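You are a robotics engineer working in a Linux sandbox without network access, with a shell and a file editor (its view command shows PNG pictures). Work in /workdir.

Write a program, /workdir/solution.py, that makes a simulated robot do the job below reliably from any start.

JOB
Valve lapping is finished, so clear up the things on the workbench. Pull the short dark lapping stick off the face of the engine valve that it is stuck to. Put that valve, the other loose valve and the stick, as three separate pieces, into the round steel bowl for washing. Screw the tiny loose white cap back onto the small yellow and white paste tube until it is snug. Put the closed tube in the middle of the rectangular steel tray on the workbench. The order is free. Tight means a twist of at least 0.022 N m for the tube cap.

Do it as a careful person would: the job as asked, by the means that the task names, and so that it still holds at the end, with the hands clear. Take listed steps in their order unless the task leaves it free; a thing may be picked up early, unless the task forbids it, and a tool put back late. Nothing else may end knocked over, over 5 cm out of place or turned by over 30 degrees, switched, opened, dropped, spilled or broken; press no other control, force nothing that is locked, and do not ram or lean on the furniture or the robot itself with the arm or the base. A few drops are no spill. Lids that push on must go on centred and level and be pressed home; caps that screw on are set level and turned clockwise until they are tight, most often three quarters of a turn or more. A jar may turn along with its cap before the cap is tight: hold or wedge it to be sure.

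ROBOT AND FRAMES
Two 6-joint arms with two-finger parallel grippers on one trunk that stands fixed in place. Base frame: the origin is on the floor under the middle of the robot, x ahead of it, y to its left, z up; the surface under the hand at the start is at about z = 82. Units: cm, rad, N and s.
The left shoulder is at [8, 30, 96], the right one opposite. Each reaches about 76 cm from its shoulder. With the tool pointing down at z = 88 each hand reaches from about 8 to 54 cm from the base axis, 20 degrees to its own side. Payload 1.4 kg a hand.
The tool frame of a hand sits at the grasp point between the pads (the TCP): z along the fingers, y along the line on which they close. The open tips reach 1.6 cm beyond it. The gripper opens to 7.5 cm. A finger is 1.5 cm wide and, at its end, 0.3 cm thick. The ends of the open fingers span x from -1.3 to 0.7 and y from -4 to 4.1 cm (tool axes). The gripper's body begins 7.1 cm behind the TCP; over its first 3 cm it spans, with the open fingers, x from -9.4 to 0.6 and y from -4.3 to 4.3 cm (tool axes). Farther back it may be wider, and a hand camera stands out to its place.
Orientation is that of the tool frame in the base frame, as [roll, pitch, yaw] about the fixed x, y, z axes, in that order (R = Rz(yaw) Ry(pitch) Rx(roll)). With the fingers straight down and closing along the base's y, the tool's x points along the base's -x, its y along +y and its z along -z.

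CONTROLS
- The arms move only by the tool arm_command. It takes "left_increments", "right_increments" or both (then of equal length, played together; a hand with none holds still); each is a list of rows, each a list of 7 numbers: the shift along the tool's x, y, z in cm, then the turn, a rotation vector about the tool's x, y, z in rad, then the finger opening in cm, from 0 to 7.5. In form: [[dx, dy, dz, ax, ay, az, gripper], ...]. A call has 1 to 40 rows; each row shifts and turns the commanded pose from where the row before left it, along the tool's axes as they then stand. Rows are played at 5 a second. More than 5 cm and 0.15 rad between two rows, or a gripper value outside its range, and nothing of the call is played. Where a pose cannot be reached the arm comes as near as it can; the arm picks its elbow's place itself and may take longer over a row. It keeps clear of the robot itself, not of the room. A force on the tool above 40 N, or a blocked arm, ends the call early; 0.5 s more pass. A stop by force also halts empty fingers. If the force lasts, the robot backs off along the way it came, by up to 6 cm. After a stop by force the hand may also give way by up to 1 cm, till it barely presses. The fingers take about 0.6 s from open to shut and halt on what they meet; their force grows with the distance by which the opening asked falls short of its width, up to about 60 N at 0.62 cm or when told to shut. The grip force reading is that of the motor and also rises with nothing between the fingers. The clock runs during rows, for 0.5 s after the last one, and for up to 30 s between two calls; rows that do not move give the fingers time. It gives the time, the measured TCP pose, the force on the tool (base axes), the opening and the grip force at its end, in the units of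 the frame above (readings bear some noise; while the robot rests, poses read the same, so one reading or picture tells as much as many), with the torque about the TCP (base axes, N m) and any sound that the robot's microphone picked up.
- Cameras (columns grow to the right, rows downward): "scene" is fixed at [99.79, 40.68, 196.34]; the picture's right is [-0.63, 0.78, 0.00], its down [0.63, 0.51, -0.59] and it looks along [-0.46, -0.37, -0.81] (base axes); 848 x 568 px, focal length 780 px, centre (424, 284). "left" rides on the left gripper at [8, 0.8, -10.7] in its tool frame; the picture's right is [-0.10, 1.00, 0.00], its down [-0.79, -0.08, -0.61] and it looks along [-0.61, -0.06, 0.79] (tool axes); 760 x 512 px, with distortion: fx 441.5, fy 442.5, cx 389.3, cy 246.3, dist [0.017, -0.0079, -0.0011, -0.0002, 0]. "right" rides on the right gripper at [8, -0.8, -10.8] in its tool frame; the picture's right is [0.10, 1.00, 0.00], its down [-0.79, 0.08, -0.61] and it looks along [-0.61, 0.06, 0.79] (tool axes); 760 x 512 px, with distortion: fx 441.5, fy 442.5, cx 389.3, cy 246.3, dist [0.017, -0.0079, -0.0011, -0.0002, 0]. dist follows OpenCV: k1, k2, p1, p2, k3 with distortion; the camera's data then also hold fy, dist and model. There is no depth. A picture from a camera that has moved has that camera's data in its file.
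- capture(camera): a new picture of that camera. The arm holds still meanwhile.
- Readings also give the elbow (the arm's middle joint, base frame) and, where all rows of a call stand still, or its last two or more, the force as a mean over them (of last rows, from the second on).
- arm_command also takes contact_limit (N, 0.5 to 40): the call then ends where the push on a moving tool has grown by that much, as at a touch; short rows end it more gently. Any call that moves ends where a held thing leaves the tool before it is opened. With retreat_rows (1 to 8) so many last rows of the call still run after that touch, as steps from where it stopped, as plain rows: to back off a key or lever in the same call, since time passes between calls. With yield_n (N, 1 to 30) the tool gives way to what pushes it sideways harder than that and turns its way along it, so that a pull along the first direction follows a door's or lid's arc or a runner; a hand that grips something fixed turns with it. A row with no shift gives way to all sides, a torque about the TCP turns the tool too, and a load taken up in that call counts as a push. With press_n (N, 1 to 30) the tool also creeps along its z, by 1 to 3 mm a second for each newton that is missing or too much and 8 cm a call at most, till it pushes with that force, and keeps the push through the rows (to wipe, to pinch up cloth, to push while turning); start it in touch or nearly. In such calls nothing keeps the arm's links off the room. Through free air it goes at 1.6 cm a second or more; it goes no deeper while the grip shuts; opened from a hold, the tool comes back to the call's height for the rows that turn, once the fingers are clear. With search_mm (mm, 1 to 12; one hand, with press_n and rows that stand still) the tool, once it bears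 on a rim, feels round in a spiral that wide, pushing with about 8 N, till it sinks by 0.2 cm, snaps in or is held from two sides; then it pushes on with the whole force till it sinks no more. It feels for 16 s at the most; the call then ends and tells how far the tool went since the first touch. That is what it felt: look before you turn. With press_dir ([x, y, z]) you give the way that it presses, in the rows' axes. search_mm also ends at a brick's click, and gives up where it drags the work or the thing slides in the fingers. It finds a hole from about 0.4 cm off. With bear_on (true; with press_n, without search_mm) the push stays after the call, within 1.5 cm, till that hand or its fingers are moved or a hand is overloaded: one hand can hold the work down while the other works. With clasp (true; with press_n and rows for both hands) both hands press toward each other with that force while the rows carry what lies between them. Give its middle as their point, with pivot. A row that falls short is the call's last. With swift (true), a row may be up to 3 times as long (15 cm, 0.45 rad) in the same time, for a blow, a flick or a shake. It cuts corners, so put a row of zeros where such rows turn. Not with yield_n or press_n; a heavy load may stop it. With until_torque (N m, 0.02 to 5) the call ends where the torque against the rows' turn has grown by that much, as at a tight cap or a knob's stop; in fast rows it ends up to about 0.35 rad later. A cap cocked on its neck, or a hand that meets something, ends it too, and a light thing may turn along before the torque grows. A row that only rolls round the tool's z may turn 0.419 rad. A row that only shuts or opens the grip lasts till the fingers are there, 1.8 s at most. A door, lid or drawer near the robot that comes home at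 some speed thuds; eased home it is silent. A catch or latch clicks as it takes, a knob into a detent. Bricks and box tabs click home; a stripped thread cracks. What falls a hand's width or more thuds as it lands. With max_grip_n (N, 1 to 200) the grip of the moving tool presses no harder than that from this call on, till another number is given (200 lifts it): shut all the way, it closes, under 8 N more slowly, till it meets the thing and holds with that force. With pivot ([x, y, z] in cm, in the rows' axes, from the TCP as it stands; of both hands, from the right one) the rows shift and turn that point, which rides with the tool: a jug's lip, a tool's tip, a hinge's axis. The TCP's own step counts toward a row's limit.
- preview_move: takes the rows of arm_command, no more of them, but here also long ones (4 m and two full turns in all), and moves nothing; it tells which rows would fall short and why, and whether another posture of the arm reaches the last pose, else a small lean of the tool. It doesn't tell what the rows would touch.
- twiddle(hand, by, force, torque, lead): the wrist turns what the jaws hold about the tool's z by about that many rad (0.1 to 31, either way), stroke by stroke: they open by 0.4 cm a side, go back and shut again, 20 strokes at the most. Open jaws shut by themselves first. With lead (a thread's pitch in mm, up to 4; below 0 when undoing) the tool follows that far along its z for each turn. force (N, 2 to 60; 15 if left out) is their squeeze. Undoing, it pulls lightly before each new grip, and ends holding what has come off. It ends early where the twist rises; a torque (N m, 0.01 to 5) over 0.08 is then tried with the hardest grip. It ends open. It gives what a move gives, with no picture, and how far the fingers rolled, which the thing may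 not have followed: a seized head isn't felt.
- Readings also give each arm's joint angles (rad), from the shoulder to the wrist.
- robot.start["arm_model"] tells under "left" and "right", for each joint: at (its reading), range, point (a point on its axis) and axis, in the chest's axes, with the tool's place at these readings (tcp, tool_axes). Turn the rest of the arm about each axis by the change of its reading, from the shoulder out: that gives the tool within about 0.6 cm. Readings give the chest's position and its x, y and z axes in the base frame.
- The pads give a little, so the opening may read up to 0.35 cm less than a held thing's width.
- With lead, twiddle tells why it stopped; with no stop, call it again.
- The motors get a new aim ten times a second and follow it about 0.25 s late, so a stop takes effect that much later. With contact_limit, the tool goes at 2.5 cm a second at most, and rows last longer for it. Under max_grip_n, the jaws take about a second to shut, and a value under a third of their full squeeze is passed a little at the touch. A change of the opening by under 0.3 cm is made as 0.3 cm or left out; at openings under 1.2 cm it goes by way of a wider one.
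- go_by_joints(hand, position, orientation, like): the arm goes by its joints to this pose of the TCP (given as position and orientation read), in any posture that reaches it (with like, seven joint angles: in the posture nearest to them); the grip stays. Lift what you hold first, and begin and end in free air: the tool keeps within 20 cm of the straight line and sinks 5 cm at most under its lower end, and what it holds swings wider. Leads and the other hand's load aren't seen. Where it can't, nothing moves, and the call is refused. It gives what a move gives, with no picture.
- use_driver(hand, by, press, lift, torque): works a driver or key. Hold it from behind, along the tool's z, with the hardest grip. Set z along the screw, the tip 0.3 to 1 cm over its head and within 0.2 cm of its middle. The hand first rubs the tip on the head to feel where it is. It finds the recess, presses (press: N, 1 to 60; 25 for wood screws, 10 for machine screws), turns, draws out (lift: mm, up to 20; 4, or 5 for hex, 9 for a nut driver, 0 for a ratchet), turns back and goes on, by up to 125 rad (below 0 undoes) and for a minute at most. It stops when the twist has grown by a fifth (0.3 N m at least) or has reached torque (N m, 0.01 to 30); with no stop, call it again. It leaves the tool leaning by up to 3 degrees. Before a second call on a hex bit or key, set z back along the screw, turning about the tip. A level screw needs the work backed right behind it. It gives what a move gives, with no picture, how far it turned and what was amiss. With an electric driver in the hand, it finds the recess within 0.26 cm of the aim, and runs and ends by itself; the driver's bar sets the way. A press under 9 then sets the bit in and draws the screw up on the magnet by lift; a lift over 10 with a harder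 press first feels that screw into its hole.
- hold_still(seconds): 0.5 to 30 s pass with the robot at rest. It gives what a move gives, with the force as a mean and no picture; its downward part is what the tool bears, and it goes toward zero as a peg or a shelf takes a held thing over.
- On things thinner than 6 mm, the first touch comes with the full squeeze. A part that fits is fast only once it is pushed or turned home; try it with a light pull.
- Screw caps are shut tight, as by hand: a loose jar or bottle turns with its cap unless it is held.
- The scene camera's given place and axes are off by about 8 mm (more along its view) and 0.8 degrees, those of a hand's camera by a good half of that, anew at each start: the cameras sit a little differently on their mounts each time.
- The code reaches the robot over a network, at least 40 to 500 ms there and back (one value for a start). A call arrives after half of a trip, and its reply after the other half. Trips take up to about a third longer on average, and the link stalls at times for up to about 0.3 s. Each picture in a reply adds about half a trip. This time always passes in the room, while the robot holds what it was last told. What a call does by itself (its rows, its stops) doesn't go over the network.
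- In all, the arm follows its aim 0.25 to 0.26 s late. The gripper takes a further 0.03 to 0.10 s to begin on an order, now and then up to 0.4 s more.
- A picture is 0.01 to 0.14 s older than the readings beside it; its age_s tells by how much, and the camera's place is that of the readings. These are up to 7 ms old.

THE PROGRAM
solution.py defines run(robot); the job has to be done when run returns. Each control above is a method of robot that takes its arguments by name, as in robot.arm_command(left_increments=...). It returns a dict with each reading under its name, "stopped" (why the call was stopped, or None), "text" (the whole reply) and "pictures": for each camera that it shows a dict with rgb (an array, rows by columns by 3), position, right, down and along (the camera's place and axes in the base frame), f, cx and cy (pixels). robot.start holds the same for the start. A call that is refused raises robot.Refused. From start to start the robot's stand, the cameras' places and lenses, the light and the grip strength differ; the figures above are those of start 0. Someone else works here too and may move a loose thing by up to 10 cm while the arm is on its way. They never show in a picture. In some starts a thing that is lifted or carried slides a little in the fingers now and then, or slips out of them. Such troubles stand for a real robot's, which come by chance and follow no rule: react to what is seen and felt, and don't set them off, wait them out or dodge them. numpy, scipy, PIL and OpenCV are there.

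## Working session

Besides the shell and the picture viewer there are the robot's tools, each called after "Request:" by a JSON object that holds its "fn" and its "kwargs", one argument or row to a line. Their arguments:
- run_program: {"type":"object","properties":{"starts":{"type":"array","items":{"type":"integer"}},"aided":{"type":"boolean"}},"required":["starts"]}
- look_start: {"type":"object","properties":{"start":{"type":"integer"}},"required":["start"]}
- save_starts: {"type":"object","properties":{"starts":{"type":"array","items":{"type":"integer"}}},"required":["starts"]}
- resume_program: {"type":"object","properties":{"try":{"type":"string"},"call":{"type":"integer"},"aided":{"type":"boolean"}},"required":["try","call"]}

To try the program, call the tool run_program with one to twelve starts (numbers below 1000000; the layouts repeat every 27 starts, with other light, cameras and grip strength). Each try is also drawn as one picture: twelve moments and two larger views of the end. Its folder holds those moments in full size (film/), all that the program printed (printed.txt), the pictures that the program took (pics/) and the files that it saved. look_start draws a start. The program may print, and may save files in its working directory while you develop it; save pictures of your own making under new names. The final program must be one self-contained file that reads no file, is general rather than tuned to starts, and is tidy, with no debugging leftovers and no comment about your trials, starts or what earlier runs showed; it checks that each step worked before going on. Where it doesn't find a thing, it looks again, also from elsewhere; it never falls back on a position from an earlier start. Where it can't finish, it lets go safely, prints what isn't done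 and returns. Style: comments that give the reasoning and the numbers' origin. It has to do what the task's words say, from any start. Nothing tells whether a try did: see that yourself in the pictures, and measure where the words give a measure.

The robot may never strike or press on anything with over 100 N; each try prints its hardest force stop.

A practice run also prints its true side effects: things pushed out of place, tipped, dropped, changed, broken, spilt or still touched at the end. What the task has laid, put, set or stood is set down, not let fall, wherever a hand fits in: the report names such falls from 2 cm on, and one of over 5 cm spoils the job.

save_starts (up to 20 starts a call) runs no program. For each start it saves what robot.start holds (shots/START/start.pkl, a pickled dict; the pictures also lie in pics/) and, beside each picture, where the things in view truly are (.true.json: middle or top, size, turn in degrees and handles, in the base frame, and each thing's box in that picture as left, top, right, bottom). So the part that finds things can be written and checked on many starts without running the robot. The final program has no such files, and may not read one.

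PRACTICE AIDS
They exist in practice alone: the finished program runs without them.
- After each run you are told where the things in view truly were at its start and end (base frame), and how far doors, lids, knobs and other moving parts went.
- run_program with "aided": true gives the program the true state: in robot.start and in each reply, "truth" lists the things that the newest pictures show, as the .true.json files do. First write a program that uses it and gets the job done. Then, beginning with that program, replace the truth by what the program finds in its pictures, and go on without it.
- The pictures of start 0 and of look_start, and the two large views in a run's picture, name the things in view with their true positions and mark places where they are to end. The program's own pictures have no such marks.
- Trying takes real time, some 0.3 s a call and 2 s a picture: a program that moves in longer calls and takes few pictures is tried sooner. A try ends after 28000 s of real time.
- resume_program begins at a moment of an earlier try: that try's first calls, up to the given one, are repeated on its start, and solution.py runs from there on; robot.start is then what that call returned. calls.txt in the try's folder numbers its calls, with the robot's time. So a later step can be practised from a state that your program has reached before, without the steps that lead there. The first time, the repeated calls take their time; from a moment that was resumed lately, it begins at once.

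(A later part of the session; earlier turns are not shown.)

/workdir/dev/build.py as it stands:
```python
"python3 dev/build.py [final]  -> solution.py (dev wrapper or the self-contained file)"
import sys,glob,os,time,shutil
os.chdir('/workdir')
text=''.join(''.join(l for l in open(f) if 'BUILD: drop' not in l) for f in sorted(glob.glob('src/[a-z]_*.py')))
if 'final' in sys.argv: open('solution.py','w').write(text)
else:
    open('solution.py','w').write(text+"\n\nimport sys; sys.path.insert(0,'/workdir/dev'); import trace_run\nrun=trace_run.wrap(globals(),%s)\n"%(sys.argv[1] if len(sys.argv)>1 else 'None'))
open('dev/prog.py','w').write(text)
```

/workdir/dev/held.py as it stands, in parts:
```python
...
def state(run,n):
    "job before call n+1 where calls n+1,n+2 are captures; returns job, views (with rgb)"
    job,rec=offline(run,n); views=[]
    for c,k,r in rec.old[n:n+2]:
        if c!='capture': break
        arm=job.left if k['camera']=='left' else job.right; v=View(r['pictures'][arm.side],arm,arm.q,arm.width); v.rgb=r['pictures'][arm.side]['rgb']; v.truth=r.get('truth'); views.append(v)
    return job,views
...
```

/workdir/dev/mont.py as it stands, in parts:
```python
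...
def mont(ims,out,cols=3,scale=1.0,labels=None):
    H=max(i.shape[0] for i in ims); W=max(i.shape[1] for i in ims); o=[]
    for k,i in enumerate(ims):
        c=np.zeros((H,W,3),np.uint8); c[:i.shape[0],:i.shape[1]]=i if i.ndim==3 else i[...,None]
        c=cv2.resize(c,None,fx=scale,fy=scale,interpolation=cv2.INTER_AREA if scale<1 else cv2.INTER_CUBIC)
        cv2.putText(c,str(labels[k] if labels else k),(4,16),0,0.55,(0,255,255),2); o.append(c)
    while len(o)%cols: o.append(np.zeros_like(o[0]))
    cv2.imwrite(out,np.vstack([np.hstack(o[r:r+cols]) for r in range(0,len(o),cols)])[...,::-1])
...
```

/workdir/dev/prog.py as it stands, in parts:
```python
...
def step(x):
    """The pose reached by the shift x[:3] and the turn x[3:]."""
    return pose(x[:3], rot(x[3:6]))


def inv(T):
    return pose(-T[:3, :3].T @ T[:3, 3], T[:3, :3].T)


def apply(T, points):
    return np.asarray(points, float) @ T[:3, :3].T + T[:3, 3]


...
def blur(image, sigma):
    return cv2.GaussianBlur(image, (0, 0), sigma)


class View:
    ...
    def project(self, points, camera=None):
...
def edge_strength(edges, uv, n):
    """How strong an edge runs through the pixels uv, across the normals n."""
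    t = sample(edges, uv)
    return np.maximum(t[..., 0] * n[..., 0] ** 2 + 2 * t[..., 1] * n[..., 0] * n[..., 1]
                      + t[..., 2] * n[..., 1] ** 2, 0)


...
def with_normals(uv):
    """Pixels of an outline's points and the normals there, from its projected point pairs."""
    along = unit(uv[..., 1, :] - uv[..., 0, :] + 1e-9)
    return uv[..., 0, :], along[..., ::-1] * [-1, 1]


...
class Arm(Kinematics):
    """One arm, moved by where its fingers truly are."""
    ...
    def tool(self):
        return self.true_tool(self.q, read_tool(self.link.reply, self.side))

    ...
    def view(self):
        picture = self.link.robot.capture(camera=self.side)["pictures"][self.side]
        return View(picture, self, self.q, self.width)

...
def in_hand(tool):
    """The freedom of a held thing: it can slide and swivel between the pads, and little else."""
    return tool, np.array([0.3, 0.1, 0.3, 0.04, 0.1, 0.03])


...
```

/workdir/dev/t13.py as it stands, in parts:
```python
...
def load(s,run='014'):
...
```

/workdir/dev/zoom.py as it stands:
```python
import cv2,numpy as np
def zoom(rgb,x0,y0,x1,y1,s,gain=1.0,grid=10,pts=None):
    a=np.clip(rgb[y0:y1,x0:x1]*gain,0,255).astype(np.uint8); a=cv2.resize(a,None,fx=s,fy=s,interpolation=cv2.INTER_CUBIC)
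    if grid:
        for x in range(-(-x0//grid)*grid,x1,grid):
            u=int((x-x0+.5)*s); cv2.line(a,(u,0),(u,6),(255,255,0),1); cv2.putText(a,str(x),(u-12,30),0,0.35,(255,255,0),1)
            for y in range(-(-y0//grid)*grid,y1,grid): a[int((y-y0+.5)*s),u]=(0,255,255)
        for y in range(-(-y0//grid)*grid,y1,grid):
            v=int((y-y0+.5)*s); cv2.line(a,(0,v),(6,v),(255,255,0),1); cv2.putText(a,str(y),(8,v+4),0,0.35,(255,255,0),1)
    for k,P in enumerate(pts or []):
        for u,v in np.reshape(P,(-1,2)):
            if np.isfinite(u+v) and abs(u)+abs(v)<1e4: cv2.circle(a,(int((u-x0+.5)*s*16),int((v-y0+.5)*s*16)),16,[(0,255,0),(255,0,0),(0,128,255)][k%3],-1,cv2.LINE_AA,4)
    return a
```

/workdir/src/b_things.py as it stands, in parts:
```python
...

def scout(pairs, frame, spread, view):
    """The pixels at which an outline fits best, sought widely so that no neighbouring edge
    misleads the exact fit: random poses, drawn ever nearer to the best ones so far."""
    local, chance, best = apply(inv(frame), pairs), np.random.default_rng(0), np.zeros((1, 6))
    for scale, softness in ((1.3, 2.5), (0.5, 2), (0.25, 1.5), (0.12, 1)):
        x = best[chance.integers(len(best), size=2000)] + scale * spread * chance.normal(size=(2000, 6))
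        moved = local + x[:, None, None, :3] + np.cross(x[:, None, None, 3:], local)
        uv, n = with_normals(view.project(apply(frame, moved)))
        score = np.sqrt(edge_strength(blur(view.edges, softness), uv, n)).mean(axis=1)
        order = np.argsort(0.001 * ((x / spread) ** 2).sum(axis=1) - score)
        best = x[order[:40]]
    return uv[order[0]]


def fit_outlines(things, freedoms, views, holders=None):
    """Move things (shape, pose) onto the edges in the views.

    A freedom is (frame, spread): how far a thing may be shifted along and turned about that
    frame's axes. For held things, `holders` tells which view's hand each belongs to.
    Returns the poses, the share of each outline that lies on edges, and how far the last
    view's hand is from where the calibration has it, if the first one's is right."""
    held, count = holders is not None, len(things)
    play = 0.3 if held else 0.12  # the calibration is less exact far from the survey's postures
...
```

View /workdir/dev/o.png

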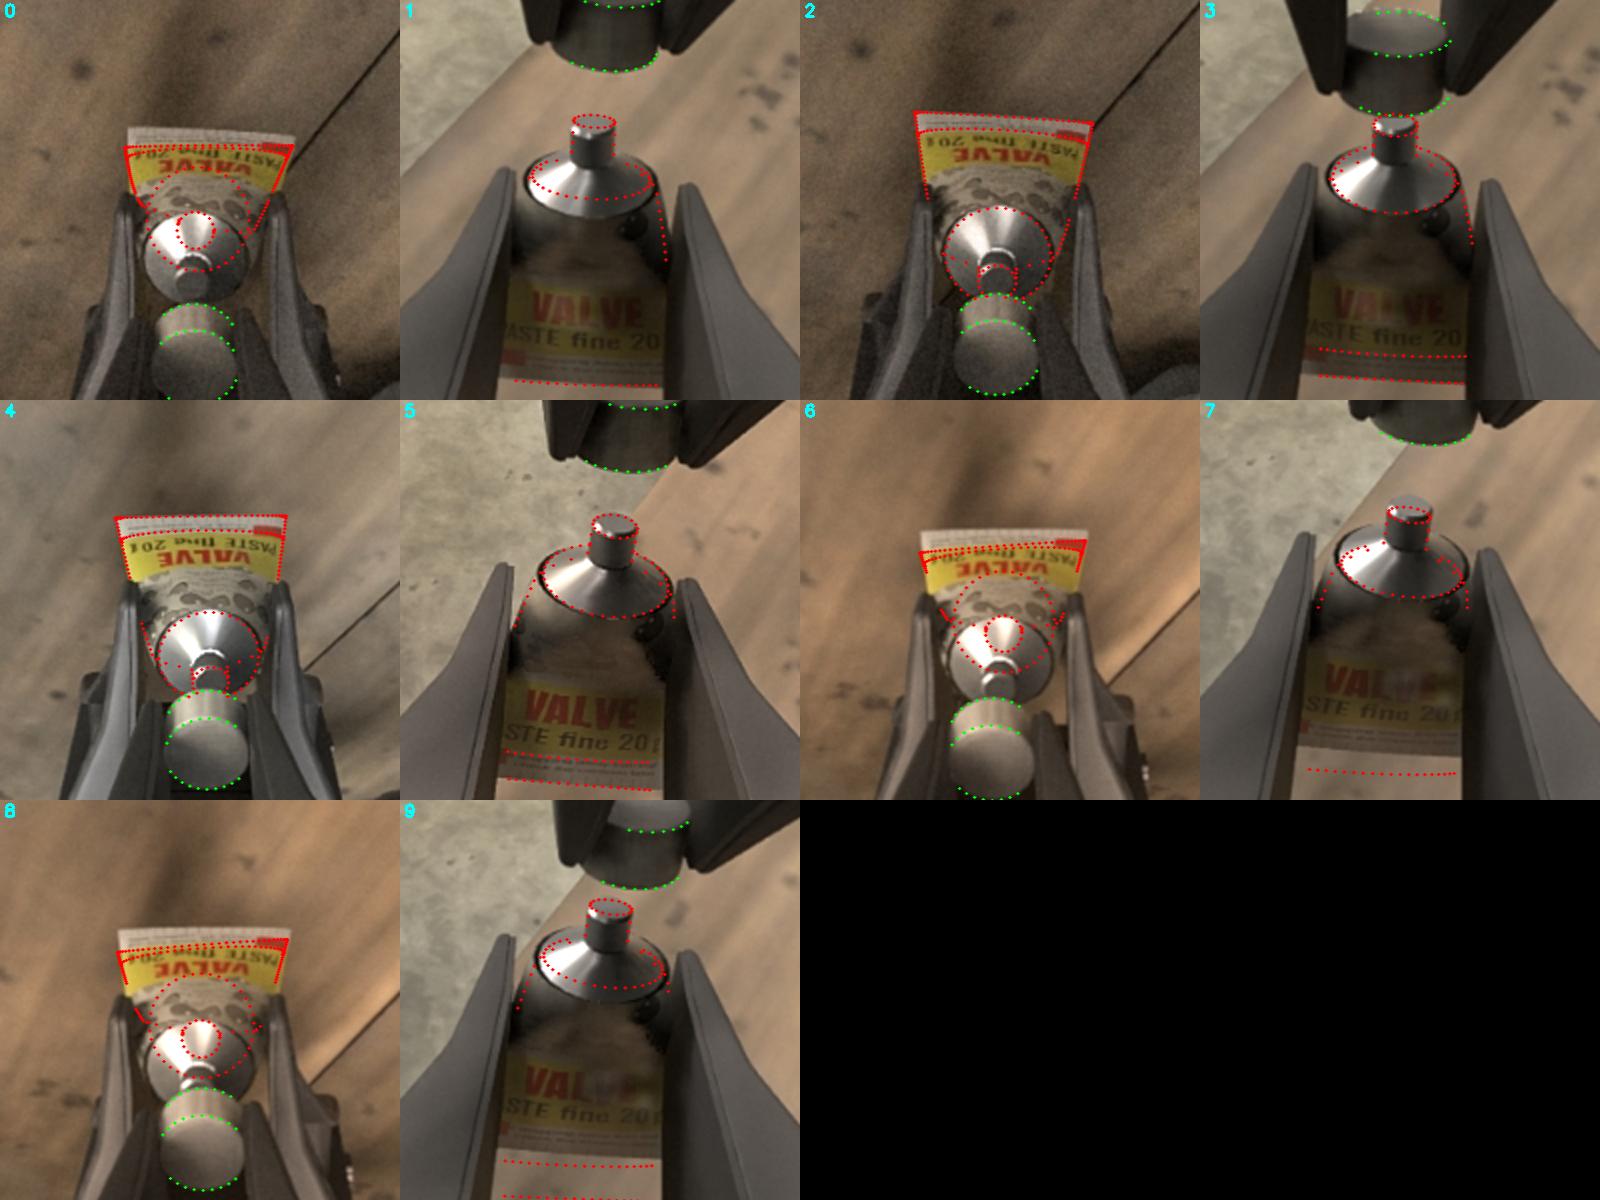

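```bash
cd /workdir; python3 - <<'E'
p='src/b_things.py'; s=open(p).read()
a=s.index("def scout("); b=s.index("def fit_outlines(")
s=s[:a]+'''def scout(pairs, frame, spread, view):
    """The pixels at which an outline fits best, sought widely so that no neighbouring edge
    misleads the exact fit: random poses, drawn ever nearer to the best ones so far."""
    local, chance, best = apply(inv(frame), pairs), np.random.default_rng(0), np.zeros((1, 6))
    length = np.linalg.norm(np.diff(view.project(pairs), axis=1)[:, 0], axis=1)
    for scale, softness in ((1.3, 2.5), (0.5, 2), (0.25, 1.5), (0.12, 1)):
        x = best[chance.integers(len(best), size=2000)] + scale * spread * chance.normal(size=(2000, 6))
        moved = local + x[:, None, None, :3] + np.cross(x[:, None, None, 3:], local)
        uv, n = with_normals(view.project(apply(frame, moved)))
        edges = blur(view.edges, softness)
        across, along = edge_strength(edges, uv, n), edge_strength(edges, uv, n[..., ::-1] * [-1, 1])
        score = (across - along) / (across + along + SOFT) @ length / length.sum()  # print has edges all ways
        order = np.argsort(PRIOR * ((x / spread) ** 2).sum(axis=1) - score)
        best = x[order[:40]]
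    return uv[order[0]]
SOFT,PRIOR=0.02,0.005


'''+s[b:]
open(p,'w').write(s)
E
python3 dev/build.py; cat > dev/t32.py <<'E'
from held import *
import time
CASES=[('019_start3',133),('019_start3',137),('019_start6',133),('019_start2',136),('019_start2',146),('019_start5',136),('019_start5',141)]
def test(cases,n=6,amp=1.0):
  bad=0
  for run,k in cases:
    job,views=state(run,k); rng=np.random.default_rng(1); out=[]
    for i in range(n):
        things=[(a.load,a.tool@step(amp*(i>0)*rng.normal(size=6)*[.2,.05,.2,.02,.07,.02])@a.grip) for a in job.arms]
        P,f,e=fit_outlines(things,[in_hand(a.tool) for a in job.arms],views,[0,1]); D=inv(P[1])@P[0]; out.append(np.r_[D[:3,3],np.degrees(D[1:3,0]),f,e])
    out=np.array(out); m=np.median(out,0); ok=(np.abs(out-m)[:,:5]<[.15,.08,.08,2,2]).all(1); bad+=(~ok).sum()
    print(run,k,m,'sd',out[ok].std(0)[:5],'bad',out[~ok,:7],flush=True)
  return bad
if __name__=='__main__':
    for prog.SOFT,prog.PRIOR in eval(sys.argv[1]): print(prog.SOFT,prog.PRIOR,test(CASES))
E
cd dev; python3 t32.py "[(0.02,0.005)]"
```

```text
019_start3 133 [ 1.45 -0.14  0.31 -3.74 -0.05  0.86  0.69  0.   -0.04 -0.09] sd [0.   0.01 0.   0.43 0.22] bad []
019_start3 137 [ 0.82 -0.04  0.48  0.96 -1.23  0.77  0.66  0.05 -0.06  0.09] sd [0.01 0.01 0.02 0.16 0.11] bad []
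019_start6 133 [ 1.27  0.1   0.09  1.82 -0.61  0.87  0.64  0.19 -0.11 -0.17] sd [0.   0.   0.   0.17 0.11] bad []
019_start2 136 [ 1.53  0.04  0.03  0.41 -0.35  0.89  0.64  0.06  0.1  -0.11] sd [0.   0.   0.   0.09 0.06] bad []
019_start2 146 [ 0.89 -0.13  0.06 -0.06 -1.48  0.82  0.64  0.05  0.08  0.12] sd [0.   0.   0.01 0.16 0.16] bad []
019_start5 136 [ 1.13  0.06  0.07 -0.7  -0.1   0.91  0.64  0.02  0.11 -0.05] sd [0.   0.   0.   0.08 0.03] bad []
019_start5 141 [ 0.62 -0.07  0.01  0.52 -0.1   0.89  0.67 -0.01 -0.04  0.  ] sd [0.   0.   0.   0.12 0.07] bad []
0.02 0.005 0
```

```bash
cd /workdir/dev; python3 -c "
from t32 import *
print(test(CASES,7,2.2))"
```

```text
019_start3 133 [ 1.45 -0.14  0.31 -3.96  0.06  0.84  0.69  0.   -0.04 -0.09] sd [0.02 0.01 0.03 0.83 0.44] bad [[ 1.21 -0.13 -0.12 -3.24  0.18  0.81  0.58]]
019_start3 137 [ 0.8  -0.01  0.44  0.83 -1.07  0.84  0.67  0.05  0.01  0.01] sd [0.02 0.03 0.03 0.57 0.24] bad []
019_start6 133 [ 1.27  0.1   0.09  1.73 -0.6   0.87  0.64  0.19 -0.11 -0.18] sd [0.   0.   0.01 0.3  0.2 ] bad []
019_start2 136 [ 1.53  0.04  0.03  0.4  -0.33  0.87  0.64  0.07  0.09 -0.11] sd [0.   0.   0.   0.23 0.14] bad []
019_start2 146 [ 0.89 -0.14  0.05  0.15 -1.29  0.82  0.64  0.04  0.09  0.1 ] sd [0.02 0.01 0.04 0.43 0.47] bad [[ 0.92 -0.15  0.04 -1.02  0.79  0.78  0.64]]
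019_start5 136 [ 1.14  0.06  0.07 -0.5  -0.08  0.91  0.64  0.02  0.11 -0.04] sd [0.   0.   0.   0.24 0.06] bad []
019_start5 141 [ 0.62 -0.07  0.01  0.73 -0.17  0.89  0.67 -0.02 -0.04  0.  ] sd [0.   0.01 0.   0.47 0.19] bad []
2
```

```bash
cd /workdir
python3 - <<'E'
import sys,pickle,re; sys.path.insert(0,'/workdir/dev'); from mont import mont
P=[]
for s in (2,5,3):
    st,c=pickle.load(open(f'/workdir/runs/019_start{s}/rec.pkl','rb'))
    n=[int(l.split()[0]) for l in open(f'/workdir/runs/019_start{s}/log.txt') if ' set_down ' in l and ('8.35' in l or '6.40' in l)]
    for k in n:
        i=next(i for i in range(k,len(c)) if c[i][0]=='capture'); P.append((f'{s} {i+1}',c[i][2]['pictures'][c[i][1]['camera']]['rgb'][0:400,180:600]))
mont([p[1] for p in P],'/workdir/dev/o.png',4,.85,[p[0] for p in P])
E
```

```text
(no output)
```

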